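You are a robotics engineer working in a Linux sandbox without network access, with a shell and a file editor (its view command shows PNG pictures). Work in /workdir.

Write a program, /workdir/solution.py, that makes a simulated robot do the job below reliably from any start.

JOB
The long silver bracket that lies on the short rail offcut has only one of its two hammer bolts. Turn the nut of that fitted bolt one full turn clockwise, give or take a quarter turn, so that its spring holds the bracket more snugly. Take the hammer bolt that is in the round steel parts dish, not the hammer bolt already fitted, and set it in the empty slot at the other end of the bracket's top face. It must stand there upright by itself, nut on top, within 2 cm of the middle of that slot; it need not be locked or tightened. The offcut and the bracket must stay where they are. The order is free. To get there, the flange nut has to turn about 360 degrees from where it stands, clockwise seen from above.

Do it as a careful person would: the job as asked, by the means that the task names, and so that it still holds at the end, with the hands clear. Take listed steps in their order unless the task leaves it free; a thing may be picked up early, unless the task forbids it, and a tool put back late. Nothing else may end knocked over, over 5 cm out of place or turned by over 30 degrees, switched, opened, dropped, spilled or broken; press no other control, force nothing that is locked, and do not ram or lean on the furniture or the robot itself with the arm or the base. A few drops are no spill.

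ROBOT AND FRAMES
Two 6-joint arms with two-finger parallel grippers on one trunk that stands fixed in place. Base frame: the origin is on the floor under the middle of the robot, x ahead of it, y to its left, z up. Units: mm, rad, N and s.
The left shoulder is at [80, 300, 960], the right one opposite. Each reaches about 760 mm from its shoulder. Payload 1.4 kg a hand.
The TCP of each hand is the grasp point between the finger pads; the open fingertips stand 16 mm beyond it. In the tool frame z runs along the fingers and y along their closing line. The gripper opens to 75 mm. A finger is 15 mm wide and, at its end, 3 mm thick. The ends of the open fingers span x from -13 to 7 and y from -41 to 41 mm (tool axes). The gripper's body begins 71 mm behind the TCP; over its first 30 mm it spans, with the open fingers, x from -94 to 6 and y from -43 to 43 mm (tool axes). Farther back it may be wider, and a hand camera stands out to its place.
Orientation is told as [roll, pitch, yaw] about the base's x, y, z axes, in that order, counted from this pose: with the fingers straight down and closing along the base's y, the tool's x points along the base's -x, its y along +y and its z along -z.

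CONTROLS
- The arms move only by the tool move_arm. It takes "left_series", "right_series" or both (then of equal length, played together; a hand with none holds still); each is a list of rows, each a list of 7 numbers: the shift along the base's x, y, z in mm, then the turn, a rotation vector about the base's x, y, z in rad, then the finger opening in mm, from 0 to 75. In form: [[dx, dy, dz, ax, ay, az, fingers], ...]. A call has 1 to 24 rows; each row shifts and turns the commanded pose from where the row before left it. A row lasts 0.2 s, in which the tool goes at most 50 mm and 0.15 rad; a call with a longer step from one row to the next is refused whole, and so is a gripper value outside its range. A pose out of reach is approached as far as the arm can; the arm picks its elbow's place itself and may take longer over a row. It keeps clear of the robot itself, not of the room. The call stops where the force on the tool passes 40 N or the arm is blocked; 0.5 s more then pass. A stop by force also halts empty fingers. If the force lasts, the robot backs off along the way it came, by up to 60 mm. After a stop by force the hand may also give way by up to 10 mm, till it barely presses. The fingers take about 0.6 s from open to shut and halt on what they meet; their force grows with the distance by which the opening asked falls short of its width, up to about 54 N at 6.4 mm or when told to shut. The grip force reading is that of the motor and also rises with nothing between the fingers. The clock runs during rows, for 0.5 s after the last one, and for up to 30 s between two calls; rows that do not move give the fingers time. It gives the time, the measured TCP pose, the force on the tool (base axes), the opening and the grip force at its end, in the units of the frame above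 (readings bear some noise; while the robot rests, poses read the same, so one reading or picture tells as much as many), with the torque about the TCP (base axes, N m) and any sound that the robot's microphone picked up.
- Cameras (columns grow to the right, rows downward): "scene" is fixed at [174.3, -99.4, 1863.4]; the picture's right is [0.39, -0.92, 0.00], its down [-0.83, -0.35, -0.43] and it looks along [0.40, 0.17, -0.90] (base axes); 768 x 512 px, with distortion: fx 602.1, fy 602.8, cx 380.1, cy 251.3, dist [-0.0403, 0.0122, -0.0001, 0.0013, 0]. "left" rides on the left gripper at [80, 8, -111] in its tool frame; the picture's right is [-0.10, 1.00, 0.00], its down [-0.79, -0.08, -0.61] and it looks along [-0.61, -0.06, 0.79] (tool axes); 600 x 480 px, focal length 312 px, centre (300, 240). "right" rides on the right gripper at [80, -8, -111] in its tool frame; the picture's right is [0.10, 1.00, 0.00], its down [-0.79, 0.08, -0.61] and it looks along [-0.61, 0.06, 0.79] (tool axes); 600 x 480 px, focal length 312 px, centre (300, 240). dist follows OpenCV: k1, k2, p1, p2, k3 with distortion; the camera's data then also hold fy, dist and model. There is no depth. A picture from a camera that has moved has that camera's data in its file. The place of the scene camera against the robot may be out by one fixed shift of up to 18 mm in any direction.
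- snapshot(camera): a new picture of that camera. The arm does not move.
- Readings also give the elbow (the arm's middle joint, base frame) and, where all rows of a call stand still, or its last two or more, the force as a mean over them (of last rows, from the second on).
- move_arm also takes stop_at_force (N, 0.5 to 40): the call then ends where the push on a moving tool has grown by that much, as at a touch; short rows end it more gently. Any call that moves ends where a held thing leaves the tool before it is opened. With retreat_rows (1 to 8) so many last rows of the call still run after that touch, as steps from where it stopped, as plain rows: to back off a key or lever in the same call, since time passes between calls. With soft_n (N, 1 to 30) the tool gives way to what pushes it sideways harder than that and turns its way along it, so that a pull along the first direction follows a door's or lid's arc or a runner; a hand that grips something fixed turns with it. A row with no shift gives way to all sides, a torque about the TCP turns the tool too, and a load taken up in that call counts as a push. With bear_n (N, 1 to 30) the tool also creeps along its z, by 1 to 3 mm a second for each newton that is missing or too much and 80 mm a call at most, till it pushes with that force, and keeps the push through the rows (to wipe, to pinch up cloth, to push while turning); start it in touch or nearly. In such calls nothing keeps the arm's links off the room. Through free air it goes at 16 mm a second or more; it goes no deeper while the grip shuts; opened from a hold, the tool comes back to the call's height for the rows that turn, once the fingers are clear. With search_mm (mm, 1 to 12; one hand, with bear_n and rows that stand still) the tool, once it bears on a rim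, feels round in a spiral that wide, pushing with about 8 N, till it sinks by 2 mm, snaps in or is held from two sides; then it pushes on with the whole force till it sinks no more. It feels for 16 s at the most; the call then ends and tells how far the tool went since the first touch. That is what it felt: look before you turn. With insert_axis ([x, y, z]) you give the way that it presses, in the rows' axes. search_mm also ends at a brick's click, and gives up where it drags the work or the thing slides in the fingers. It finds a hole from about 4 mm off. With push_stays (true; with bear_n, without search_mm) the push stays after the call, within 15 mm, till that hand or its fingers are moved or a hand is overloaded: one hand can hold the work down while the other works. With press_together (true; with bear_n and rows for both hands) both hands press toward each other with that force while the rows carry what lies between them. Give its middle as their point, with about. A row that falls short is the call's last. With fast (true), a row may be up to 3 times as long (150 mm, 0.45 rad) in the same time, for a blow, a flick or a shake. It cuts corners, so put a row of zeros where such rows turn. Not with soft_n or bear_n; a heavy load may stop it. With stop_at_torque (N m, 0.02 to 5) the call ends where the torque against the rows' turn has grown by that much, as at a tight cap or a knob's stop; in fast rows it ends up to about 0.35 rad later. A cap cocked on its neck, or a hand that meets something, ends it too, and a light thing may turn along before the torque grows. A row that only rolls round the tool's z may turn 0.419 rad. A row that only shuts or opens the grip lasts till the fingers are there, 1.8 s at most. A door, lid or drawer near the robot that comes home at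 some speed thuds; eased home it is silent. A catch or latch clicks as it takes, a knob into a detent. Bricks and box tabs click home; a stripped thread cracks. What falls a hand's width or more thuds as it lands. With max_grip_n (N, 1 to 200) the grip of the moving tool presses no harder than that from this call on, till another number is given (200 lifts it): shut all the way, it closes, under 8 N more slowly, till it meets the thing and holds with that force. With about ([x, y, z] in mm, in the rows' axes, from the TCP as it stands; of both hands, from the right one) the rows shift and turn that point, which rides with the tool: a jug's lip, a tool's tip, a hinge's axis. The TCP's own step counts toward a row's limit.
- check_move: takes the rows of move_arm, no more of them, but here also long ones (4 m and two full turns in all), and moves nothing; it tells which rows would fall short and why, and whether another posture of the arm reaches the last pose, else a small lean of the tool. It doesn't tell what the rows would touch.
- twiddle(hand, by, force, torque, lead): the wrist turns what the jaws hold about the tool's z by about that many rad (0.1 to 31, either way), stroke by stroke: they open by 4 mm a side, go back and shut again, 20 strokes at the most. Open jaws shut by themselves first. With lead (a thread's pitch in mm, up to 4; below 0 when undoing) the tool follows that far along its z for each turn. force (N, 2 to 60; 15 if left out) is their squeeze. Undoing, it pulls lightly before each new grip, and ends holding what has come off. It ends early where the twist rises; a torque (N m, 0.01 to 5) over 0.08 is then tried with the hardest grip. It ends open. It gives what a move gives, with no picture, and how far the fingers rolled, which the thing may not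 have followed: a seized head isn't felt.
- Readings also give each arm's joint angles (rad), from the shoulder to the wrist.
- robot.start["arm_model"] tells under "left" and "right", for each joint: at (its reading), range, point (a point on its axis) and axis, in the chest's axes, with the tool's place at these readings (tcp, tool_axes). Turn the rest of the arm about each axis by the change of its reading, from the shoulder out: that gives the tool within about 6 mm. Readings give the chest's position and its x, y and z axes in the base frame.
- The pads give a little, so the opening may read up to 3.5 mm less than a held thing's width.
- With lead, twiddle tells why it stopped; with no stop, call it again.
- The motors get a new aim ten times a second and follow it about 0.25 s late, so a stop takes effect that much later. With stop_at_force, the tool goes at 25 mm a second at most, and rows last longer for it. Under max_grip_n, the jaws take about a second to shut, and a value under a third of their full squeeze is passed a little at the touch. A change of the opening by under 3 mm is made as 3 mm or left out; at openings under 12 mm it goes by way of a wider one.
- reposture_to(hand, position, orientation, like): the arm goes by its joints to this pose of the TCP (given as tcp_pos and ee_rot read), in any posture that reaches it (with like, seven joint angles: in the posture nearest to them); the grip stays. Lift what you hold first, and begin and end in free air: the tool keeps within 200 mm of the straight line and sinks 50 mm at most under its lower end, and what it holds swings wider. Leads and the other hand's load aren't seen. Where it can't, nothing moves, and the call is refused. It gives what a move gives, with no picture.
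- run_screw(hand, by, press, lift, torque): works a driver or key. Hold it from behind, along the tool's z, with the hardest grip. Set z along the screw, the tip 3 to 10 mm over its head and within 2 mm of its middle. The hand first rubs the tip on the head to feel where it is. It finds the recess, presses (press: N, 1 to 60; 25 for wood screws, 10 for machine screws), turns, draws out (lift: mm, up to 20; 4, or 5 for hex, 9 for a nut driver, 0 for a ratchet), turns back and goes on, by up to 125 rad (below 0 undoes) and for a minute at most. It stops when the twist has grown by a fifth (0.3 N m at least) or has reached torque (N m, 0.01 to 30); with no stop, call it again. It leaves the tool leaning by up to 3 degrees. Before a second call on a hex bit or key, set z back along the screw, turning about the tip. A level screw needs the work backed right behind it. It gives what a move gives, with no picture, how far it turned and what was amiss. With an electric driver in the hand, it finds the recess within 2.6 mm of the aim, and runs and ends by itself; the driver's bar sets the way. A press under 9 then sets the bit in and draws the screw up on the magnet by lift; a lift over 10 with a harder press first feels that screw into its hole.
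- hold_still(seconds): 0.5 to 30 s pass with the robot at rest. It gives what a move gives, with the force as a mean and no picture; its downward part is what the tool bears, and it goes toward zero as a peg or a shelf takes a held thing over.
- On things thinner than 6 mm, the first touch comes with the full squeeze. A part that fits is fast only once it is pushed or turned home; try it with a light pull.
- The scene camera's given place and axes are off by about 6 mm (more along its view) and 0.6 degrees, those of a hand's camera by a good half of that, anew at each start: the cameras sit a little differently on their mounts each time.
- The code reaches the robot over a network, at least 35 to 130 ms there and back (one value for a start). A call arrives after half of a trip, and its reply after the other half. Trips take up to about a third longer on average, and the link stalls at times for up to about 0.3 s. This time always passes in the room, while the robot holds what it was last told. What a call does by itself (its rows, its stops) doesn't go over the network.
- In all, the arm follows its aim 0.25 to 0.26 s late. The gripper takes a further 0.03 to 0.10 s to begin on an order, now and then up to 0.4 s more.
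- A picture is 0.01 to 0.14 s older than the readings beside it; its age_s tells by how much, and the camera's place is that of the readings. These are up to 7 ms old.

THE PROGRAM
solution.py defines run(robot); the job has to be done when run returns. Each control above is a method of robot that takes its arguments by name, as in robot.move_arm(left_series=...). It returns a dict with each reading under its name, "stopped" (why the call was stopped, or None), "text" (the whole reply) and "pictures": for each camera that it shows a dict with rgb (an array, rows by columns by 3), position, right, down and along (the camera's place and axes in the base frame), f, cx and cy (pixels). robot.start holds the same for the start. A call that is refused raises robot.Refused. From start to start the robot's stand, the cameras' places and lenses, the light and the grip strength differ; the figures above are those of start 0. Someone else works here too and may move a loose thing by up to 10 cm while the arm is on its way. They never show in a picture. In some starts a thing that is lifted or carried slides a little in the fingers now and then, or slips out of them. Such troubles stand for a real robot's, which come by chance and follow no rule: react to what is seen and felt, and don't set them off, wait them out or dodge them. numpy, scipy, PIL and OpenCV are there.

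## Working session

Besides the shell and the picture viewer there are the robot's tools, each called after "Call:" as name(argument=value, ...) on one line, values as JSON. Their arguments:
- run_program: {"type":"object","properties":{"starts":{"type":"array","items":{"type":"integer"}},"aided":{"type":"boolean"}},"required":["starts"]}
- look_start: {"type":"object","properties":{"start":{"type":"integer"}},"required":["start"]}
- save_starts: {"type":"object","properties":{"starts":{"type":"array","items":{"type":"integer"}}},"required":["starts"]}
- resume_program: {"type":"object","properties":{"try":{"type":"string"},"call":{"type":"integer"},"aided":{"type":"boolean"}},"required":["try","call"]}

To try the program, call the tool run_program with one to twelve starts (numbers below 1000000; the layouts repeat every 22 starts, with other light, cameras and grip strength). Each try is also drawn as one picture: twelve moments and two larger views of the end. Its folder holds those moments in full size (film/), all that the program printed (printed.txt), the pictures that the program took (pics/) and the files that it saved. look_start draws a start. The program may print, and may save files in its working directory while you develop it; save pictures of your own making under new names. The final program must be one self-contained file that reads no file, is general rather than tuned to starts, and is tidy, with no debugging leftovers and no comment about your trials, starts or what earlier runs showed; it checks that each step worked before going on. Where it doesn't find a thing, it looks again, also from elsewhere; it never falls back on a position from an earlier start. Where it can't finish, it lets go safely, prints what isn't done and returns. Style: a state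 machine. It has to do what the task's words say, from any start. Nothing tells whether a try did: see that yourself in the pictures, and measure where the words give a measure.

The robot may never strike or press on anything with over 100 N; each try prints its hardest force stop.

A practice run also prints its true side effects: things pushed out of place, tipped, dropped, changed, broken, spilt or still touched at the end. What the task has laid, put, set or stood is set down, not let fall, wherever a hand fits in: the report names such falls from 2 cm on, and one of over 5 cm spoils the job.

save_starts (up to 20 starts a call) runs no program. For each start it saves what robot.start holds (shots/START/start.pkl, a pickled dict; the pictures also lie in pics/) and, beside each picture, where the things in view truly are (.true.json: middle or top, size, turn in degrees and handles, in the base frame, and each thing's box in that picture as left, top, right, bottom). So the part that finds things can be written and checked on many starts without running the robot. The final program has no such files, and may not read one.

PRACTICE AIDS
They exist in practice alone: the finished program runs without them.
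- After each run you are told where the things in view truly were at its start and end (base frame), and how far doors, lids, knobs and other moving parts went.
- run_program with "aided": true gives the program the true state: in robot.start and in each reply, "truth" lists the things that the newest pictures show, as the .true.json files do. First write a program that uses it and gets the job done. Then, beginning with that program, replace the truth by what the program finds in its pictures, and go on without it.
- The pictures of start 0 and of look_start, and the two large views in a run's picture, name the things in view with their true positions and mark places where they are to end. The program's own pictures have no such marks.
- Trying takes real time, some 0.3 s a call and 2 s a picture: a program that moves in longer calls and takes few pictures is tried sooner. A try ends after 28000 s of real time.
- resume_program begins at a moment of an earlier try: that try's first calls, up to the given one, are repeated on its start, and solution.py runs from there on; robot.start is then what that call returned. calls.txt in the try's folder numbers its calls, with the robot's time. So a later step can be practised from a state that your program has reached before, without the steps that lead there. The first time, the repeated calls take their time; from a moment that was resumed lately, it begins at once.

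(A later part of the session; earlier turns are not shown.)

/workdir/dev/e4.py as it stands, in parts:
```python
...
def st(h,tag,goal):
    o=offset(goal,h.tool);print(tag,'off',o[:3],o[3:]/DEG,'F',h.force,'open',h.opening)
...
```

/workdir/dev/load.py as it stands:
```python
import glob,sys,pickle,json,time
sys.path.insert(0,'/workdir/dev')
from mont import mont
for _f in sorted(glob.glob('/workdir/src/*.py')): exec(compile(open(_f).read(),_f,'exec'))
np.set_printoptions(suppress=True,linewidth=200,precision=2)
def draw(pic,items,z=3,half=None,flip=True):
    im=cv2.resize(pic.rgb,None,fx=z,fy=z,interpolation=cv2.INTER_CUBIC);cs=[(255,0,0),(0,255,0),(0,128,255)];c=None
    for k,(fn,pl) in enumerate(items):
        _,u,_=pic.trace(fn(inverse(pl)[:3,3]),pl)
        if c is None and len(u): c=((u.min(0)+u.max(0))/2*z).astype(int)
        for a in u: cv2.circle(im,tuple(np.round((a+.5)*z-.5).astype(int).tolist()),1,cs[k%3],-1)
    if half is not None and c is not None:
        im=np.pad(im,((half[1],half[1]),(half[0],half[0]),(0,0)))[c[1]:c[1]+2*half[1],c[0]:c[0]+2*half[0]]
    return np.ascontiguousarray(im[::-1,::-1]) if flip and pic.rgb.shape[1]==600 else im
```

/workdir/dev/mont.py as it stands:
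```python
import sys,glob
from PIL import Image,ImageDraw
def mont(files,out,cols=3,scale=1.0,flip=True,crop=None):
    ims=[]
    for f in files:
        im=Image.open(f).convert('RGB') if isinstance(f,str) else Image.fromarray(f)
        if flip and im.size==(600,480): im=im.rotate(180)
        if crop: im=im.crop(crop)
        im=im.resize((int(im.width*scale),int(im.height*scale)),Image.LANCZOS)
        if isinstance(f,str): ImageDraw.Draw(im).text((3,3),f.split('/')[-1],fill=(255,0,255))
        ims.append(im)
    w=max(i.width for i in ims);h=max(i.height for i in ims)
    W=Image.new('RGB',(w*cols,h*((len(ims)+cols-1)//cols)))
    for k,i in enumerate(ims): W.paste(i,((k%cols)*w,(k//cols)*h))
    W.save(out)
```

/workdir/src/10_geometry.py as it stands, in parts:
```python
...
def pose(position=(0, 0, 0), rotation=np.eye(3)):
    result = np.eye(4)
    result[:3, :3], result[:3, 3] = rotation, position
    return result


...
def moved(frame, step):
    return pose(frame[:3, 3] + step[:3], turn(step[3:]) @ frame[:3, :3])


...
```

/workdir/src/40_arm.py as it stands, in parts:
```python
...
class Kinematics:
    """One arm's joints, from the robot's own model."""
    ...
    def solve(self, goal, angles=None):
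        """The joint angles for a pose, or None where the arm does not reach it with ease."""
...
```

View /workdir/v/a.png

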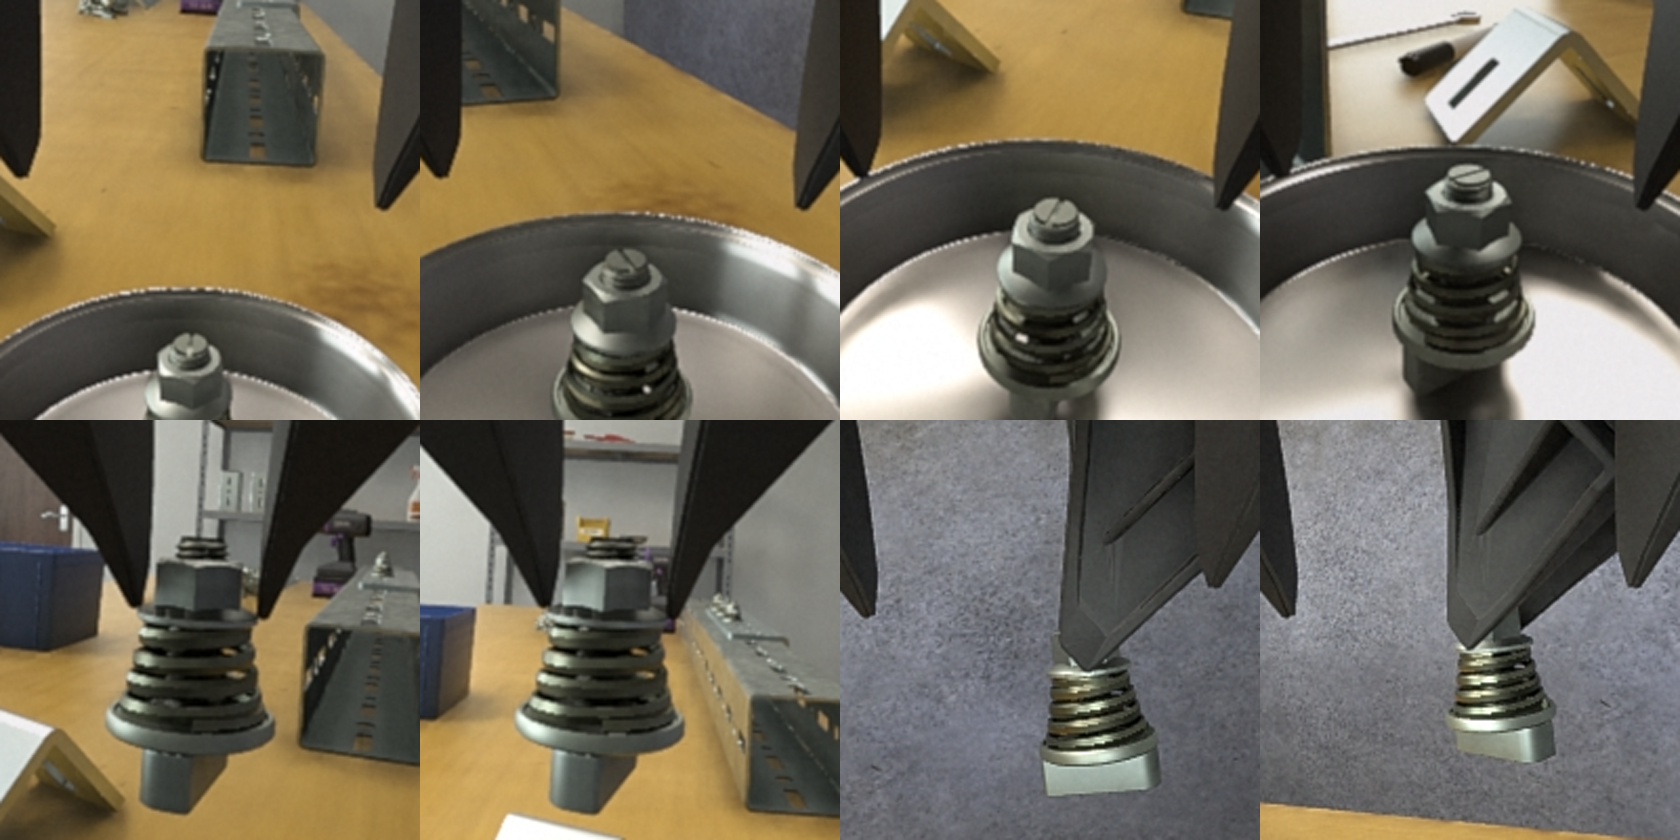

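```bash
cd /workdir; cat > dev/j1.py <<'E'
from load import *
def reading(e,h): return pose(e[h+'_tcp_pos'],Rotation.from_euler('xyz',e[h+'_ee_rot']).as_matrix()@np.diag([-1.,1,-1]))
def table(f,h):
    d=pickle.load(open(f,'rb'));st=d['start'];K=Kinematics(st['arm_model'][h],pose(st['chest position']));K.limits[:,0]-=.3;K.limits[:,1]+=.3
    aim=reading(st,h);qa=K.solve(aim);qm=qa;out=[]
    for e in d['log']:
        if e['call']=='move_arm' and h+'_series' in e['kw']:
            for r in e['kw'][h+'_series']:
                aim=moved(aim,np.array(r[:6]))
            q=K.solve(aim,qa);m=K.solve(reading(e,h),q)
            out.append((e['clock'],len(e['kw'][h+'_series']),(q-qa)*1e3,(m-qm)*1e3,(m-q)*1e3,(np.array(e[h+'_joint angles'])[K.JOINTS]-m)*1e3));qa,qm=q,m
    return out
if __name__=='__main__':
  for t,n,dq,dm,er,x in table(sys.argv[1],sys.argv[2])[int(sys.argv[3]):int(sys.argv[4])]:
    print('%5.1f %2d '%(t,n)+' | '.join('%5.0f %5.0f %4.0f'%(a,b,c) for a,b,c in zip(dq,dm,er)))
E
python3 dev/j1.py runs/008_start2/log.pkl right 0 40;echo; python3 dev/j1.py runs/008_start2/log.pkl left 0 20
```

```text
 98.3 13   449   444   -5 |   -37   -57  -20 |  -284  -265   19 |  -327  -329   -2 |   288   278  -10 |   352   345   -7
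100.7  4    -6     3    5 |   -73   -39   13 |   389   360  -10 |  -625  -617    6 |    34    41   -3 |  -147  -133    6
102.0  2   -25   -28    1 |    20     1   -6 |    74    73  -10 |  -108  -103   10 |   -75   -72   -0 |   -56   -59    3
104.8  9    -7    -5    4 |    36    28  -14 |    53    62   -2 |   -93   -99    5 |   -22   -13    8 |   -16   -10    9
105.6  1    -3    -3    4 |    12    14  -12 |     1     3   -0 |    -4    -7    1 |    -7    -9    6 |    -8   -13    4
107.3  3     0     0    5 |     0    -0  -12 |     0     2    1 |     0    -5   -4 |     0     0    7 |     0     1    4
109.5  6     3    -0    1 |   -81   -43   26 |  -116  -114    4 |   188   214   22 |     7    -0   -0 |     8     1   -3
111.2  4    20    20    2 |  -111  -119   17 |  -138  -120   22 |   251   237    8 |    16    17    0 |    12    12   -3
114.1 10   372   367   -3 |   462   423  -21 |  -654  -630   46 |   293   274  -11 |   338   323  -15 |   297   289  -11
116.8  7    20    18   -5 |    94   102  -13 |  -163  -182   27 |   152   160   -3 |   108   104  -19 |   117   118  -10
117.6  1     4     5   -3 |    12    24   -1 |   -23   -46    4 |     3    24   18 |    16    19  -16 |     8    16   -1
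118.4  1    -0     0   -3 |    -8     2    9 |    16    -1  -13 |   -17   -10   26 |     0     3  -13 |    -5     2    5
119.2  1    -1    -1   -3 |   -10    -4   16 |    16    30    1 |    -9   -23   12 |    -2    -1  -12 |    -6   -10    1
120.0  1     0     1   -3 |    -6    -0   22 |    -9    -5    5 |    10    13   15 |    -1     1  -10 |     2    -1   -1
120.8  1    -0    -0   -3 |    -6    -4   24 |    -5   -13   -3 |    -1     2   18 |    -2    -1   -9 |     3     2   -2
123.3  6    -2    -1   -1 |    19     1    5 |     7     7   -3 |    22    14   10 |   -16    -4    3 |    14     9   -6
124.1  1     1    -0   -2 |    -4     3   13 |     2    -9  -14 |    -8     9   26 |    -2    -4    2 |     5     1  -10
124.9  1     1     0   -3 |    -7    -5   14 |     9    14   -9 |   -14   -18   22 |     1    -4   -3 |     4     3  -11
125.7  1     1     1   -2 |    -3    -3   14 |    -2    18   11 |    -0   -19    3 |     4     2   -5 |     1     7   -6
126.7  1    -0    -1   -3 |     0     1   15 |   -17    -9   19 |    16    14    2 |     2    -0   -7 |    -4     0   -1
127.5  1     0     1   -2 |    -1     2   18 |   -10   -25    4 |     4    18   15 |     2     2   -7 |    -5     1    4
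129.8  5    -0    -1   -2 |    -7    -2   22 |    29    12  -13 |   -22    -8   29 |    -0    -2   -9 |    -0    -1    3
132.2  5     0     1   -1 |    -6    -6   22 |    27    30  -10 |   -21   -23   27 |     0     2   -7 |     0     2    6
134.5  5     0     2    1 |    -6    -6   21 |    26    19  -18 |   -20   -23   24 |     0     1   -5 |     0    -3    2
136.8  5     0    -1   -0 |    -5   -13   13 |    24    27  -15 |   -20   -26   17 |     0     1   -5 |     0    -2    1
139.1  5     0    -1   -1 |    -4   -10    7 |    23    25  -14 |   -19   -26   10 |     0    -0   -5 |     0    -2   -2
142.0  3     0    -1   -2 |     0    -1    7 |     0     4  -10 |     0    -2    8 |     0     1   -4 |     0    -0   -2
143.6  5    28    28   -2 |   -11   -14    3 |  -147  -112   25 |   180   153  -18 |    17    15   -6 |    25    22   -5

  5.8 14   366   357   -9 |   152   146   -6 |  -893  -886    6 |   164   157   -7 |   211   197  -14 |   307   297  -10
  8.1  5    29    36   -2 |   362   358   -9 |  -283  -281    9 |    97    93  -11 |   298   305   -6 |   581   582   -9
 10.5  7     4     5   -1 |   -59   -28   22 |   188   166  -14 |  -158  -137   11 |    16    19   -4 |    -7     5    3
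 11.3  1     1     1   -0 |   -17   -16   22 |    10    13  -10 |    -8    -9   11 |     3     1   -6 |    -3    -1    5
 12.1  1    -0    -3   -3 |    -4   -10   16 |     0     9   -1 |    -2   -11    1 |     2     1   -8 |    -2    -0    7
 12.9  1     2     3   -2 |     4    -2   10 |    -7    -2    4 |     7     6    1 |     2     1   -9 |    -2    -7    2
 14.3  3     0     1   -1 |     0     2   12 |     0    -2    2 |     0    -3   -2 |     0     3   -6 |     0     2    4
 16.1  6   -71   -67    3 |  -174  -165   21 |   299   283  -14 |  -341  -322   17 |  -312  -298    8 |  -548  -534   18
 17.9  6   -93   -94    2 |   -15   -32    4 |    29    60   16 |   -38   -63   -9 |  -385  -384    8 |  -485  -487   16
 19.6  3     0    -1    2 |     0     0    4 |     0    -1   15 |     0     0   -8 |     0    -2    7 |     0   -10    6
 20.4  1    -5    -4    2 |    39    19  -16 |   -94   -95   15 |   102    96  -15 |   -14   -18    2 |     2    -0    3
 22.8  9   157   149   -5 |   206   211  -12 |  -363  -361   16 |   395   391  -19 |   671   660   -9 |  1033  1013  -16
 24.8  5     8     9   -5 |   -40   -21    8 |   127   117    6 |  -116   -97   -0 |    26    24  -10 |     2    15   -3
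 25.6  1     4     4   -4 |    -6    -0   14 |    -6   -11    1 |     1     7    6 |     8     8  -11 |     2     1   -4
 26.4  1     1     3   -2 |    -6    -3   17 |     3    -1   -3 |    -6    -3    9 |     2     6   -6 |     1     5   -0
 27.3  1    -2    -0   -1 |    -4    -3   18 |     4     2   -5 |    -3    -1   11 |    -3     1   -2 |    -2     0    2
 28.7  3     0    -0   -1 |     0    -2   16 |     0     1   -4 |     0    -2    9 |     0     0   -2 |     0    -0    2
 30.5  6   -73   -69    3 |  -172  -175   13 |   295   302    2 |  -337  -340    5 |  -315  -302   12 |  -546  -538    9
 32.3  6   -94   -95    1 |   -11   -22    2 |    24    41   20 |   -33   -44   -5 |  -386  -386   12 |  -484  -481   12
 34.0  3     0     0    2 |     0     1    3 |     0    -2   18 |     0     2   -3 |     0    -3    9 |     0    -4    8
```

```bash
cd /workdir; ls; ls src dev runs; wc -l src/*.py dev/*.py; cat src/00_head.py src/10_geometry.py src/20_models.py
```

```text
dev
pics
runs
shots
solution.py
src
start0
v
dev:
ba0.py
ba1.py
e1.py
e2.py
e3.py
e4.py
f0.py
f1.py
hooks.py
j1.py
kin.py
lib0.py
load.py
mont.py
t_scene.py
v8.py
v9.py

runs:
002_start1
004_start2
005_start2
006_start2
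007_start2
008_start2
009_start2

src:
00_head.py
10_geometry.py
20_models.py
30_vision.py
40_arm.py
   11 src/00_head.py
   65 src/10_geometry.py
  170 src/20_models.py
  215 src/30_vision.py
  149 src/40_arm.py
   37 dev/ba0.py
   90 dev/ba1.py
   14 dev/e1.py
   20 dev/e2.py
   65 dev/e3.py
   57 dev/e4.py
   18 dev/f0.py
   71 dev/f1.py
   30 dev/hooks.py
   15 dev/j1.py
   38 dev/kin.py
   32 dev/lib0.py
   14 dev/load.py
   15 dev/mont.py
    5 dev/t_scene.py
    8 dev/v8.py
    7 dev/v9.py
 1146 total
"""Turns the fitted nut one turn clockwise and stands the spare hammer bolt in the bracket's empty slot."""

from collections import namedtuple
from functools import cached_property

import cv2
import numpy as np
from scipy.spatial.transform import Rotation

BENCH_HEIGHT = 850.0

# ---------------------------------------------------------------------------
# Geometry. Poses are 4 x 4 matrices; lengths are in mm, angles in rad.
# ---------------------------------------------------------------------------

DEG = np.pi / 180
EX, EY, EZ = np.eye(3)


def turn(vector):
    return cv2.Rodrigues(np.asarray(vector, float))[0]


def turn_of(matrix):
    return Rotation.from_matrix(matrix).as_rotvec()


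def pose(position=(0, 0, 0), rotation=np.eye(3)):
    result = np.eye(4)
    result[:3, :3], result[:3, 3] = rotation, position
    return result


def inverse(frame):
    return pose(-frame[:3, :3].T @ frame[:3, 3], frame[:3, :3].T)


def apply(frame, points):
    return np.asarray(points, float) @ frame[:3, :3].T + frame[:3, 3]


def shifted(frame, shift):
    return pose(shift) @ frame


def turned(frame, vector, pivot):
    rotation = turn(vector)
    return pose(pivot - rotation @ pivot, rotation) @ frame


def offset(start, end):
    """The shift and the rotation vector that lead from one pose to another."""
    return np.r_[end[:3, 3] - start[:3, 3], turn_of(end[:3, :3] @ start[:3, :3].T)]


def moved(frame, step):
    return pose(frame[:3, 3] + step[:3], turn(step[3:]) @ frame[:3, :3])


def yaw_of(frame):
    return np.arctan2(frame[1, 0], frame[0, 0])


def level(position, yaw):
    return pose(position, turn(yaw * EZ))


def wrap(angle, period):
    return (angle + period / 2) % period - period / 2


def hand_pose(position, tilt, heading):
    """A tool pose with level jaws whose fingers lean from straight down toward the heading."""
    return pose(position, turn(heading * EZ) @ turn(-tilt * EY) @ np.diag([-1.0, 1.0, -1.0]))


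# ---------------------------------------------------------------------------
# Shapes of the things. An outline is a list of points with their tangents.
# ---------------------------------------------------------------------------

# The rail frame lies on the bracket's top face, on the axis of the fitted bolt;
# x runs along the bracket's slots and away from its hanging leg.
BENCH_Z = -108.0
SLOT = np.array([-2.2, -100.0, 0.0])
SLOT_HALF = (18.2, 6.8)
SLOT_DEPTH = 8.0
FITTED_FOOT_Z = -22.0
FITTED_WASHER_Z = 22.0

# The bolt frame lies under the middle of the hammer head; x runs along the head.
HEAD_HALF = (17.0, 6.0)
HEAD_HEIGHT = 11.0
WASHER_Z, WASHER_RADIUS, WASHER_THICKNESS = 11.0, 18.0, 3.0
FLANGE_Z, FLANGE_RADIUS = 35.3, 13.0
HEX_Z, HEX_FLATS = (37.5, 46.0), 18.0
STUD_Z, STUD_RADIUS = 52.0, 5.6

# The dish frame lies on the bench under the middle of the dish.
DISH_RIM_RADIUS, DISH_RIM_Z = 75.0, 42.0
DISH_FLOOR_RADIUS, DISH_FLOOR_Z = 61.0, 14.0

# One finger as the hand camera sees it, in tool axes, y counted from its pad.
FINGER = np.array([(-36.8, 1.2, -20.0), (-6.7, 0.0, 15.4), (6.1, 0.1, 15.5),
                   (6.1, 2.8, 15.5), (6.3, 7.4, -11.6), (6.5, 17.0, -35.0)])


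def line(start, end, count):
    start, end = np.asarray(start, float), np.asarray(end, float)
    points = np.linspace(start, end, count)
    return np.hstack([points, np.tile((end - start) / np.linalg.norm(end - start), (count, 1))])


def arc(centre, radius, first, last, count, u=EX, v=EY):
    angle = np.linspace(first, last, count)[:, None]
    points = np.asarray(centre) + radius * (np.cos(angle) * u + np.sin(angle) * v)
    return np.hstack([points, np.cos(angle) * v - np.sin(angle) * u])


def window(centre, u, half_u, v, half_v, spacing):
    """The four sides of a slot, without its rounded corners."""
    sides = []
    for along, reach, across, side in ((u, half_u - 2.5, v, half_v), (v, half_v - 2.5, u, half_u)):
        for middle in (centre + side * across, centre - side * across):
            sides.append(line(middle - reach * along, middle + reach * along, int(2 * reach / spacing) + 1))
    return np.vstack(sides)


def unhidden(outline, eye, is_solid, depth):
    """The outline points whose line of sight does not pass through the solid."""
    rays = eye - outline[:, :3]
    rays /= np.linalg.norm(rays, axis=1, keepdims=True)
    steps = np.geomspace(1.0, depth, 28)[:, None, None]
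    return outline[~is_solid(outline[:, :3] + steps * rays).any(axis=0)]


def in_bolt(points, washer_z=WASHER_Z):
    x, y, z = np.moveaxis(points, -1, 0)
    top = washer_z + WASHER_THICKNESS
    radius = np.interp(z, [washer_z, washer_z + 0.3, top, top + 0.3, FLANGE_Z - 2, FLANGE_Z, HEX_Z[0],
                           HEX_Z[1] - 0.3, HEX_Z[1], STUD_Z - 0.3, STUD_Z],
                       [0, 17.5, 17.5, 15.5, 11.5, 12.5, 8.8, 8.8, 5.2, 5.2, 0])
    head = (abs(x) < HEAD_HALF[0] - 0.4) & (abs(y) < HEAD_HALF[1] - 0.4) & (z > 0.3) & (z < washer_z + 0.3)
    return head | (np.hypot(x, y) < radius)


def in_rail(points):
    x, y, z = np.moveaxis(points, -1, 0)
    rail = np.hypot(np.maximum(abs(x) - 41, 0), np.maximum(abs(z + 58) - 41, 0)) < 8.5
    bracket = np.hypot(np.maximum(-49 - x, 0), np.maximum(z + 9, 0)) < 8.6
    bracket &= (x < 25.7) & (z > -83.7) & (abs(y + 50) < 79.7)
    bolt = in_bolt(points - FITTED_FOOT_Z * EZ, FITTED_WASHER_Z)
    return (rail & (abs(y) < 149.7)) | bracket | bolt


def in_dish(points):
    radius, z = np.hypot(points[..., 0], points[..., 1]), points[..., 2]
    wall = np.interp(z, [DISH_FLOOR_Z, DISH_RIM_Z], [DISH_FLOOR_RADIUS, DISH_RIM_RADIUS - 3])
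    return (z < DISH_RIM_Z - 1) & (radius > wall + 1) & (radius < DISH_RIM_RADIUS - 1)


def round_parts(eye, washer_z):
    """Washer, flange and stud of a bolt seen from the eye."""
    facing = np.arctan2(eye[1], eye[0])
    parts = [arc((0, 0, washer_z + 0.4), WASHER_RADIUS, facing - 1.5, facing + 1.5, 26),
             arc((0, 0, FLANGE_Z), FLANGE_RADIUS, facing - 1.2, facing + 1.2, 12),
             arc((0, 0, STUD_Z), STUD_RADIUS - 0.5, facing + 2.0, facing + 4.28, 8)]
    for side in (-1, 1):
        parts.append(arc((0, 0, washer_z + WASHER_THICKNESS - 0.4), WASHER_RADIUS,
                         facing + 1.3 * side, facing + 1.95 * side, 6))
        parts.append(arc((0, 0, FLANGE_Z), FLANGE_RADIUS, facing + 1.3 * side, facing + 1.8 * side, 5))
        for radius, low, high, count in ((STUD_RADIUS, HEX_Z[1] + 1.5, STUD_Z - 1, 4),
                                         (WASHER_RADIUS, washer_z + 1, washer_z + 2, 2)):
            touch = facing + side * np.arccos(min(1.0, radius / np.hypot(eye[0], eye[1])))
            foot = radius * np.array([np.cos(touch), np.sin(touch), 0])
            parts.append(line(foot + low * EZ, foot + high * EZ, count))
    return np.vstack(parts)


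def hexagon(eye, phase):
    """The upright edges of the nut; at phase 0 two of its flats face along y."""
    edges = []
    for corner in phase + np.arange(6) * np.pi / 3:
        out = np.array([np.cos(corner), np.sin(corner), 0])
        foot = HEX_FLATS / np.sqrt(3) * out
        if max((eye - foot) @ turn(side * np.pi / 6 * EZ) @ out for side in (-1, 1)) > 0:
            edges.append(line(foot + (HEX_Z[0] + 0.5) * EZ, foot + (HEX_Z[1] - 1.5) * EZ, 7))
    return np.vstack(edges)


def hammer_head(eye):
    long, wide = HEAD_HALF
    edges = []
    for side in (-1, 1):
        edges.append(line((-long + 2, side * wide, 0), (long - 2, side * wide, 0), 12))
        edges.append(line((side * long, -wide + 1, 0), (side * long, wide - 1, 0), 8))
        for end in (-1, 1):
            edges.append(line((end * long, side * wide, 1), (end * long, side * wide, HEAD_HEIGHT - 1), 9))
    return np.vstack(edges)


def bolt_outline(eye, phase=0.0):
    outline = np.vstack([round_parts(eye, WASHER_Z), hexagon(eye, phase), hammer_head(eye)])
    return unhidden(outline, eye, in_bolt, 50)


def rail_outline(eye):
    parts = [window(SLOT, EX, SLOT_HALF[0], EY, SLOT_HALF[1], 1.2),
             line((SLOT[0] - SLOT_HALF[0], -4, 0), (SLOT[0] - SLOT_HALF[0], 4, 0), 6),
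             line((26, -126, 0), (26, 26, 0), 26),
             line((-58, -126, -84), (-58, 26, -84), 20),
             window(np.array([0, 99.8, -8]), EX, 7, EY, 22.2, 2.5),
             window(np.array([-50, 99.8, -58]), EZ, 7, EY, 22.2, 4),
             arc((0, 50, -8), 6.7, 0, 6.0, 20),
             round_parts(eye - FITTED_FOOT_Z * EZ, FITTED_WASHER_Z) + [0, 0, FITTED_FOOT_Z, 0, 0, 0]]
    graze = np.arctan2(eye[2] + 17, eye[0] - 41) - np.arccos(9 / np.hypot(eye[2] + 17, eye[0] - 41))
    far = np.array([41 + 9 * np.cos(graze), 0, -17 + 9 * np.sin(graze)])
    parts.append(line(far - 146 * EY, far + 146 * EY, 50))
    for y in (-150, 150):
        parts += [line((-41, y, -8), (41, y, -8), 16), line((-50, y, -99), (-50, y, -17), 12),
                  line((50, y, -99), (50, y, -17), 12)]
    for y in (-130, 30):
        parts += [line((-48, y, 0), (22, y, 0), 16), line((-58, y, -80), (-58, y, -11), 12)]
    for y in (-100, 0):
        parts.append(window(np.array([-58, y, -55.9]), EY, SLOT_HALF[1], EZ, SLOT_HALF[0], 3))
    return unhidden(np.vstack(parts), eye, in_rail, 160)


def dish_outline(eye):
    outline = np.vstack([arc((0, 0, DISH_RIM_Z - 1), DISH_RIM_RADIUS, 0, 6.2, 80),
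                         arc((0, 0, DISH_FLOOR_Z), DISH_FLOOR_RADIUS, 0, 6.2, 50)])
    return unhidden(outline, eye, in_dish, 150)


def finger_corners(opening, side):
    return (FINGER + opening / 2 * EY) * (1, side, 1)


def finger_outline(opening):
    parts = []
    for side in (-1, 1):
        corners = finger_corners(opening, side)
        for start, end, count, spare in zip(corners, corners[1:], (16, 6, 5, 14, 12), (0.1, 0.3, 0.3, 0.1, 0.1)):
            parts.append(line(start + spare * (end - start), end - spare * (end - start), count))
    return np.vstack(parts)
```

```bash
cd /workdir; cat src/30_vision.py src/40_arm.py
```

```text
# ---------------------------------------------------------------------------
# Vision: outlines are laid on the edges of a picture.
# ---------------------------------------------------------------------------

DIRECTIONS = 12


class Picture:
    """One picture with its lens and its edges. Points are given in the camera's own axes."""

    def __init__(self, shot):
        self.rgb = np.asarray(shot["rgb"])
        self.camera = pose(shot["position"], np.column_stack([shot["right"], shot["down"], shot["along"]]))
        self.focal = np.array([shot["f"], shot.get("fy", shot["f"])], float)
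        self.centre = np.array([shot["cx"], shot["cy"]], float) - 0.5
        self.distortion = np.asarray(shot.get("dist", np.zeros(5)), float)
        self.free = np.ones(self.rgb.shape[:2], np.uint8)
        self.slope_x, self.slope_y = colour_slopes(self.rgb)

    def project(self, points):
        depth = np.maximum(points[..., 2], 1.0)
        x, y = points[..., 0] / depth, points[..., 1] / depth
        k1, k2, p1, p2, k3 = self.distortion
        r2 = np.minimum(x * x + y * y, 2.0)
        gain = 1 + r2 * (k1 + r2 * (k2 + r2 * k3))
        bent = np.stack([x * gain + 2 * p1 * x * y + p2 * (r2 + 2 * x * x),
                         y * gain + 2 * p2 * x * y + p1 * (r2 + 2 * y * y)], axis=-1)
        return bent * self.focal + self.centre

    def cover(self, points):
        """Marks the part of the picture behind these points as hidden."""
        hull = cv2.convexHull(np.round(self.project(points)).astype(np.int32))
        cv2.fillConvexPoly(self.free, hull, 0)
        cv2.polylines(self.free, [hull], True, 0, 5)

    def trace(self, outline, placement):
        """Points, pixels and pixel normals of the part of an outline that is in view."""
        points = apply(placement, outline[:, :3])
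        pixels = self.project(points)
        tangents = self.project(points + 0.1 * outline[:, 3:] @ placement[:3, :3].T) - pixels
        normals = tangents[:, ::-1] * (-1, 1) / (np.linalg.norm(tangents, axis=1, keepdims=True) + 1e-9)
        inside = (points[:, 2] > 20) & (pixels > 3).all(axis=1) & (pixels < np.array(self.free.shape[::-1]) - 4).all(axis=1)
        column, row = np.round(pixels[inside]).astype(int).T
        inside[inside] = self.free[row, column] > 0
        return points[inside], pixels[inside], normals[inside]

    def nearest_edges(self, pixels, normals, width):
        """For each pixel, how far along its normal the best edge lies, and how good it is (0 to 1)."""
        steps = np.linspace(-2 * width - 1, 2 * width + 1, int(8 * width) + 9)
        spots = (pixels[:, None] + steps[:, None] * normals[:, None]).astype(np.float32)
        slope_x, slope_y = (cv2.remap(slope, spots, None, cv2.INTER_CUBIC) for slope in (self.slope_x, self.slope_y))
        nx, ny = normals[:, 0, None, None], normals[:, 1, None, None]
        across = np.linalg.norm(slope_x * nx + slope_y * ny, axis=2)
        along = np.linalg.norm(slope_y * nx - slope_x * ny, axis=2)
        before, here, after = across[:, :-2], across[:, 1:-1], across[:, 2:]
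        places = steps[1:-1] + (steps[1] - steps[0]) * 0.5 * (before - after) / np.minimum(before - 2 * here + after, -1e-6)
        merit = here ** 2 / (here ** 2 + 3 * along[:, 1:-1] ** 2 + 1e-6) * here / (here + 8)
        merit *= (here >= before) & (here > after)
        merit *= np.exp(-0.5 * (places / width) ** 2)
        best = np.arange(len(pixels)), merit.argmax(axis=1)
        return np.where(merit[best] > 0, places[best], 0), merit[best]

    @cached_property
    def edge_maps(self):
        return edge_maps(self.slope_x, self.slope_y)


def colour_slopes(rgb):
    smooth = cv2.GaussianBlur(rgb.astype(np.float32), (0, 0), 0.7)
    return cv2.Sobel(smooth, -1, 1, 0, scale=0.125), cv2.Sobel(smooth, -1, 0, 1, scale=0.125)


def edge_maps(slope_x, slope_y):
    """For each edge direction, how much more edge there is near a pixel than in its surroundings."""
    xx, yy, xy = ((a * b).sum(axis=2) for a, b in ((slope_x, slope_x), (slope_y, slope_y), (slope_x, slope_y)))
    strength, direction = np.sqrt(np.hypot(xx - yy, 2 * xy)), 0.5 * np.arctan2(2 * xy, xx - yy)
    maps = []
    for k in range(DIRECTIONS):
        edges = (strength / (strength + 15) * np.cos(direction - k * np.pi / DIRECTIONS) ** 8).astype(np.float32)
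        maps.append(cv2.GaussianBlur(edges, (0, 0), 1.3) - cv2.GaussianBlur(edges, (0, 0), 7))
    return np.array(maps)


def shift_scores(maps, pixels, normals, reach):
    """How well the pixels lie on edges of their own direction, for every shift within reach (columns, rows)."""
    kinds = np.round(np.arctan2(normals[:, 1], normals[:, 0]) * DIRECTIONS / np.pi).astype(int) % DIRECTIONS
    scores = np.zeros((2 * reach[1] + 1, 2 * reach[0] + 1), np.float32)
    for kind, (column, row) in zip(kinds, np.round(pixels).astype(int) - reach):
        part = maps[kind, max(row, 0):max(row + len(scores), 0), max(column, 0):max(column + scores.shape[1], 0)]
        scores[max(-row, 0):, max(-column, 0):][:part.shape[0], :part.shape[1]] += part
    return scores


def best_shift(scores):
    row, column = np.unravel_index(scores.argmax(), scores.shape)
    return scores[row, column], np.array([column, row]) - np.array(scores.shape[::-1]) // 2


def slides(frame, spreads):
    """Ways in which a thing may be out of place: shifts along a frame's axes, one spread each."""
    return np.hstack([(frame[:3, :3] * spreads).T, np.zeros((3, 3))])


def swings(frame, spreads):
    """Likewise, turns about a frame's axes."""
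    axes = (frame[:3, :3] * spreads).T
    return np.hstack([np.cross(frame[:3, 3], axes), axes])


def displaced(placement, doubts, amounts):
    """The placement after these amounts of each doubt, turning about its own origin for accuracy."""
    twist = amounts @ doubts
    return moved(placement, np.r_[twist[:3] + np.cross(twist[3:], placement[:3, 3]), twist[3:]])


def pixel_rates(picture, points, doubts):
    """How the pixels of the points move with each doubt: points by doubts by 2."""
    motion = doubts[:, :3] + np.cross(doubts[:, 3:], points[:, None])
    return (picture.project(points[:, None] + 1e-3 * motion) - picture.project(points)[:, None]) * 1e3


Fit = namedtuple("Fit", "placement quality points")


def refine(picture, outline_from, guess, doubts, amounts=None, widths=(3, 2, 1.5, 1, 1, 0.8, 0.8)):
    """Moves a guessed placement (thing in camera) within its doubts till the outline lies on edges."""
    amounts = np.zeros(len(doubts)) if amounts is None else amounts
    for count, width in enumerate(widths):
        placement = displaced(guess, doubts, amounts)
        if count % 3 == 0:
            outline = outline_from(inverse(placement)[:3, 3])
        points, pixels, normals = picture.trace(outline, placement)
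        if len(points) < 20:
            return Fit(placement, 0.0, 0)
        gaps, merit = picture.nearest_edges(pixels, normals, width)
        rates = np.einsum("pdi,pi->pd", pixel_rates(picture, points, doubts), normals)
        step = np.zeros(len(doubts))
        for _ in range(4):
            weights = merit / (1 + ((gaps - rates @ step) / (0.6 * width)) ** 2) / width ** 2
            step = np.linalg.solve(rates.T @ (rates * weights[:, None]) + np.eye(len(doubts)),
                                   rates.T @ (weights * gaps) - amounts)
        amounts = amounts + step
    return Fit(displaced(guess, doubts, amounts), float(merit.mean()), len(points))


def locate(picture, outline_from, guess, doubts, trials=40, finalists=4):
    """Like refine, for a guess that may be many pixels out."""
    random = np.random.default_rng(0)
    outline = outline_from(inverse(guess)[:3, 3])
    points = picture.trace(outline, guess)[0]
    if len(points) < 20:
        return Fit(guess, 0.0, 0)
    drift = pixel_rates(picture, points, doubts).mean(axis=0)
    reach = np.clip(3 * np.linalg.norm(drift, axis=0), 4, 140).astype(int)
    undo = np.linalg.pinv(drift)
    found = []
    for trial in range(trials):
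        amounts = random.normal(size=len(doubts)) * (trial > 0)
        amounts -= amounts @ drift @ undo
        _, pixels, normals = picture.trace(outline, displaced(guess, doubts, amounts))
        score, shift = best_shift(shift_scores(picture.edge_maps, pixels, normals, reach))
        found.append((score, amounts + shift @ undo))
    found.sort(key=lambda entry: -entry[0])
    fits = [refine(picture, outline_from, guess, doubts, amounts, (4, 3, 3, 2, 1.5, 1, 1, 0.8, 0.8))
            for _, amounts in found[:finalists]]
    return max(fits, key=lambda fit: fit.quality * np.sqrt(fit.points))


class Survey:
    """The scene camera's picture redrawn as a map of one level plane in front of the robot."""

    CELL = 2.0
    MIDDLE, HALF = np.array([600.0, 0.0]), np.array([150, 250])

    def __init__(self, picture, height):
        self.picture, self.height = picture, height
        x, y = np.meshgrid(*(middle + self.CELL * np.arange(-half, half + 1) for middle, half in zip(self.MIDDLE, self.HALF)))
        pixels = picture.project(apply(inverse(picture.camera), np.dstack([x, y, np.full_like(x, height)])))
        self.rgb = cv2.remap(picture.rgb, pixels.astype(np.float32), None, cv2.INTER_LINEAR, borderMode=cv2.BORDER_REPLICATE)
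        self.maps = edge_maps(*colour_slopes(self.rgb))

    def search(self, outline, yaws):
        """The best level poses of an outline's flat top, the best first."""
        found = []
        for yaw in yaws:
            rotation = turn(yaw * EZ)[:2, :2]
            normals = outline[:, [4, 3]] * (-1, 1) @ rotation.T
            scores = shift_scores(self.maps, outline[:, :2] @ rotation.T / self.CELL + self.HALF, normals, self.HALF)
            score, shift = best_shift(scores)
            found.append((score, level([*(self.MIDDLE + self.CELL * shift), self.height], yaw)))
        return [place for _, place in sorted(found, key=lambda entry: -entry[0])]


def settle_on_bench(picture, outline_from, place, height_spread):
    """Refines a level pose in the scene camera's picture."""
    guess = inverse(picture.camera) @ place
    doubts = np.vstack([slides(guess, [15, 15, height_spread]), swings(guess, [0, 0, 4 * DEG])])
    fit = locate(picture, outline_from, guess, doubts, trials=10, finalists=2)
    return fit._replace(placement=picture.camera @ fit.placement)


def find_rail(picture):
    top = rail_outline(np.array([-100.0, 0, 1000]))
    top = top[(top[:, 2] > -16) & (top[:, 2] < 6)]
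    places = Survey(picture, BENCH_HEIGHT - BENCH_Z - 4).search(top, np.arange(-180, 180, 2.5) * DEG)
    return max((settle_on_bench(picture, rail_outline, shifted(place, 4 * EZ), 15) for place in places[:4]),
               key=lambda fit: fit.quality)


def find_dish(picture, bench):
    rim = arc((0, 0, 0), DISH_RIM_RADIUS - 1, 0, 6.2, 90)
    place = Survey(picture, bench + DISH_RIM_Z).search(rim, [0.0])[0]
    return settle_on_bench(picture, dish_outline, shifted(place, -DISH_RIM_Z * EZ), 3)


# ---------------------------------------------------------------------------
# Arms
# ---------------------------------------------------------------------------

class Trouble(Exception):
    """A step did not work."""


class Kinematics:
    """One arm's joints, from the robot's own model."""

    JOINTS = [0, 1, 3, 4, 5, 6]
    ELBOW, LEAST_ELBOW_BEND, LIMIT_MARGIN = 2, 0.45, 0.05

    def __init__(self, model, chest):
        self.home = np.array(model["at"])[self.JOINTS]
        self.points = apply(chest, model["point"])[self.JOINTS]
        self.axes = np.array(model["axis"])[self.JOINTS] @ chest[:3, :3].T
        self.axes /= np.linalg.norm(self.axes, axis=1, keepdims=True)
        self.tool = chest @ pose(model["tcp"], Rotation.from_matrix(np.array(model["tool_axes"]).T).as_matrix())
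        self.limits = np.array(model["range"])[self.JOINTS] + (self.LIMIT_MARGIN, -self.LIMIT_MARGIN)
        self.limits[self.ELBOW, 0] = self.LEAST_ELBOW_BEND

    def forward(self, angles):
        """The tool's pose and the Jacobian."""
        chain, points, axes = np.eye(4), [], []
        for point, axis, change in zip(self.points, self.axes, angles - self.home):
            points.append(apply(chain, point))
            axes.append(chain[:3, :3] @ axis)
            chain = chain @ turned(np.eye(4), change * axis, point)
        tool = chain @ self.tool
        return tool, np.hstack([np.cross(axes, tool[:3, 3] - points), axes]).T

    def solve(self, goal, angles=None):
        """The joint angles for a pose, or None where the arm does not reach it with ease."""
        angles = self.home if angles is None else angles
        weights = np.array([1, 1, 1, 200, 200, 200])
        for _ in range(40):
            tool, jacobian = self.forward(angles)
            error, jacobian = offset(tool, goal) * weights, jacobian * weights[:, None]
            if np.linalg.norm(error) < 0.02:
                return angles
            step = np.linalg.solve(jacobian.T @ jacobian + 20 * np.eye(6), jacobian.T @ error)
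            angles = np.clip(angles + step / max(1.0, abs(step).max() / 0.4), *self.limits.T)
        return None


class Hand:
    """One arm with its gripper and camera.

    The motors' readings are off by a shift and a turn about the TCP. Both are learnt from pictures
    of the work, and all poses given to or by this class are true ones.
    """

    def __init__(self, robot, name):
        self.robot, self.name = robot, name
        start = robot.start
        chest = pose(start["chest position"], np.array(start["chest axes"]).T)
        self.kinematics = Kinematics(start["arm_model"][name], chest)
        self.error = np.zeros(6)
        self.take_readings(start)
        self.aim, self.jaws = self.reading, min(self.opening, 75.0)
        self.home = self.reading
        self.given_mount = inverse(self.reading) @ Picture(start["pictures"][name]).camera
        self.mount = self.given_mount

    def take_readings(self, reply):
        rotation = Rotation.from_euler("xyz", reply[self.name + "_ee_rot"]).as_matrix()
        self.reading = pose(reply[self.name + "_tcp_pos"], rotation @ np.diag([-1.0, 1.0, -1.0]))
        self.opening = reply[self.name + "_opening"]
        self.force = np.array(reply[self.name + "_ft_force"])
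        self.angles = np.array(reply[self.name + "_joint angles"])[Kinematics.JOINTS]

    @property
    def tool(self):
        return moved(self.reading, self.error)

    def as_read(self, goal):
        return moved(goal, -self.error)

    def reaches(self, goal):
        return self.kinematics.solve(self.as_read(goal)) is not None

    def send(self, aims, jaws=None, **options):
        """Plays one row for each aim. Returns why the robot stopped early, or None."""
        self.jaws = self.jaws if jaws is None else float(jaws)
        for first in range(0, len(aims), 24):
            part = aims[first:first + 24]
            rows = [[*map(float, offset(a, b)), self.jaws] for a, b in zip([self.aim] + part, part)]
            reply = self.robot.move_arm(**{self.name + "_series": rows}, **options)
            self.take_readings(reply)
            self.aim = part[-1]
            if reply["stopped"]:
                self.aim = self.reading
                return reply["stopped"]
        return None

    def path(self, aims, pace):
        """Evenly eased rows from the present aim through the given ones, at most pace mm long."""
        rows, last = [], self.aim
        for aim in aims:
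            step = offset(last, aim)
            count = int(max(np.linalg.norm(step[:3]) / pace, np.linalg.norm(step[3:]) / min(0.12, pace / 150))) + 1
            rows += [moved(last, step * k / count) for k in range(1, count + 1)]
            last = aim
        return rows

    def travel(self, *goals, jaws=None, pace=30, **options):
        return self.send(self.path([self.as_read(goal) for goal in goals], pace), jaws, **options)

    def set_jaws(self, jaws, **options):
        self.send([self.aim] * 3, jaws, **options)

    def look(self):
        """A new picture, with the gripper's own parts marked as hiding the view."""
        picture = Picture(self.robot.snapshot(camera=self.name)["pictures"][self.name])
        self.reading = picture.camera @ inverse(self.given_mount)
        return picture

    def cover_gripper(self, picture):
        to_camera = inverse(self.mount)
        for side in (-1, 1):
            corners = finger_corners(self.opening, side)
            root = [(x, side * (self.opening / 2 + y), -64) for x, y in ((-70, 0), (7, 0), (7, 30))]
            picture.cover(apply(to_camera, np.vstack([corners[:5], root[:2]])))
            picture.cover(apply(to_camera, np.vstack([corners[4:], root])))
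        picture.cover(apply(to_camera, [(x, y, z) for x in (-90, 10) for y in (-70, 70) for z in (-60, -100)]))

    def calibrate(self, picture):
        """Finds where the camera sits on the gripper, from the outline of the open fingers."""
        guess = inverse(self.given_mount)
        doubts = np.vstack([slides(guess, [3, 3, 3]), swings(np.eye(4), [0.25 * DEG] * 3)])
        fit = locate(picture, lambda eye: finger_outline(self.opening), guess, doubts, trials=12)
        self.mount = inverse(fit.placement)
        return fit.quality

    def doubts(self, shift, angle):
        """How the room may be out of place in this hand's camera."""
        base_at_tcp = inverse(self.tool @ self.mount) @ pose(self.tool[:3, 3])
        return np.vstack([slides(base_at_tcp, np.full(3, shift)), swings(base_at_tcp, np.full(3, angle))])

    def in_camera(self, place):
        return inverse(self.tool @ self.mount) @ place

    def learn(self, place, placement):
        """Corrects the readings so that a thing at a known place appears as it was seen."""
        self.error = offset(self.reading, place @ inverse(placement) @ inverse(self.mount))
```

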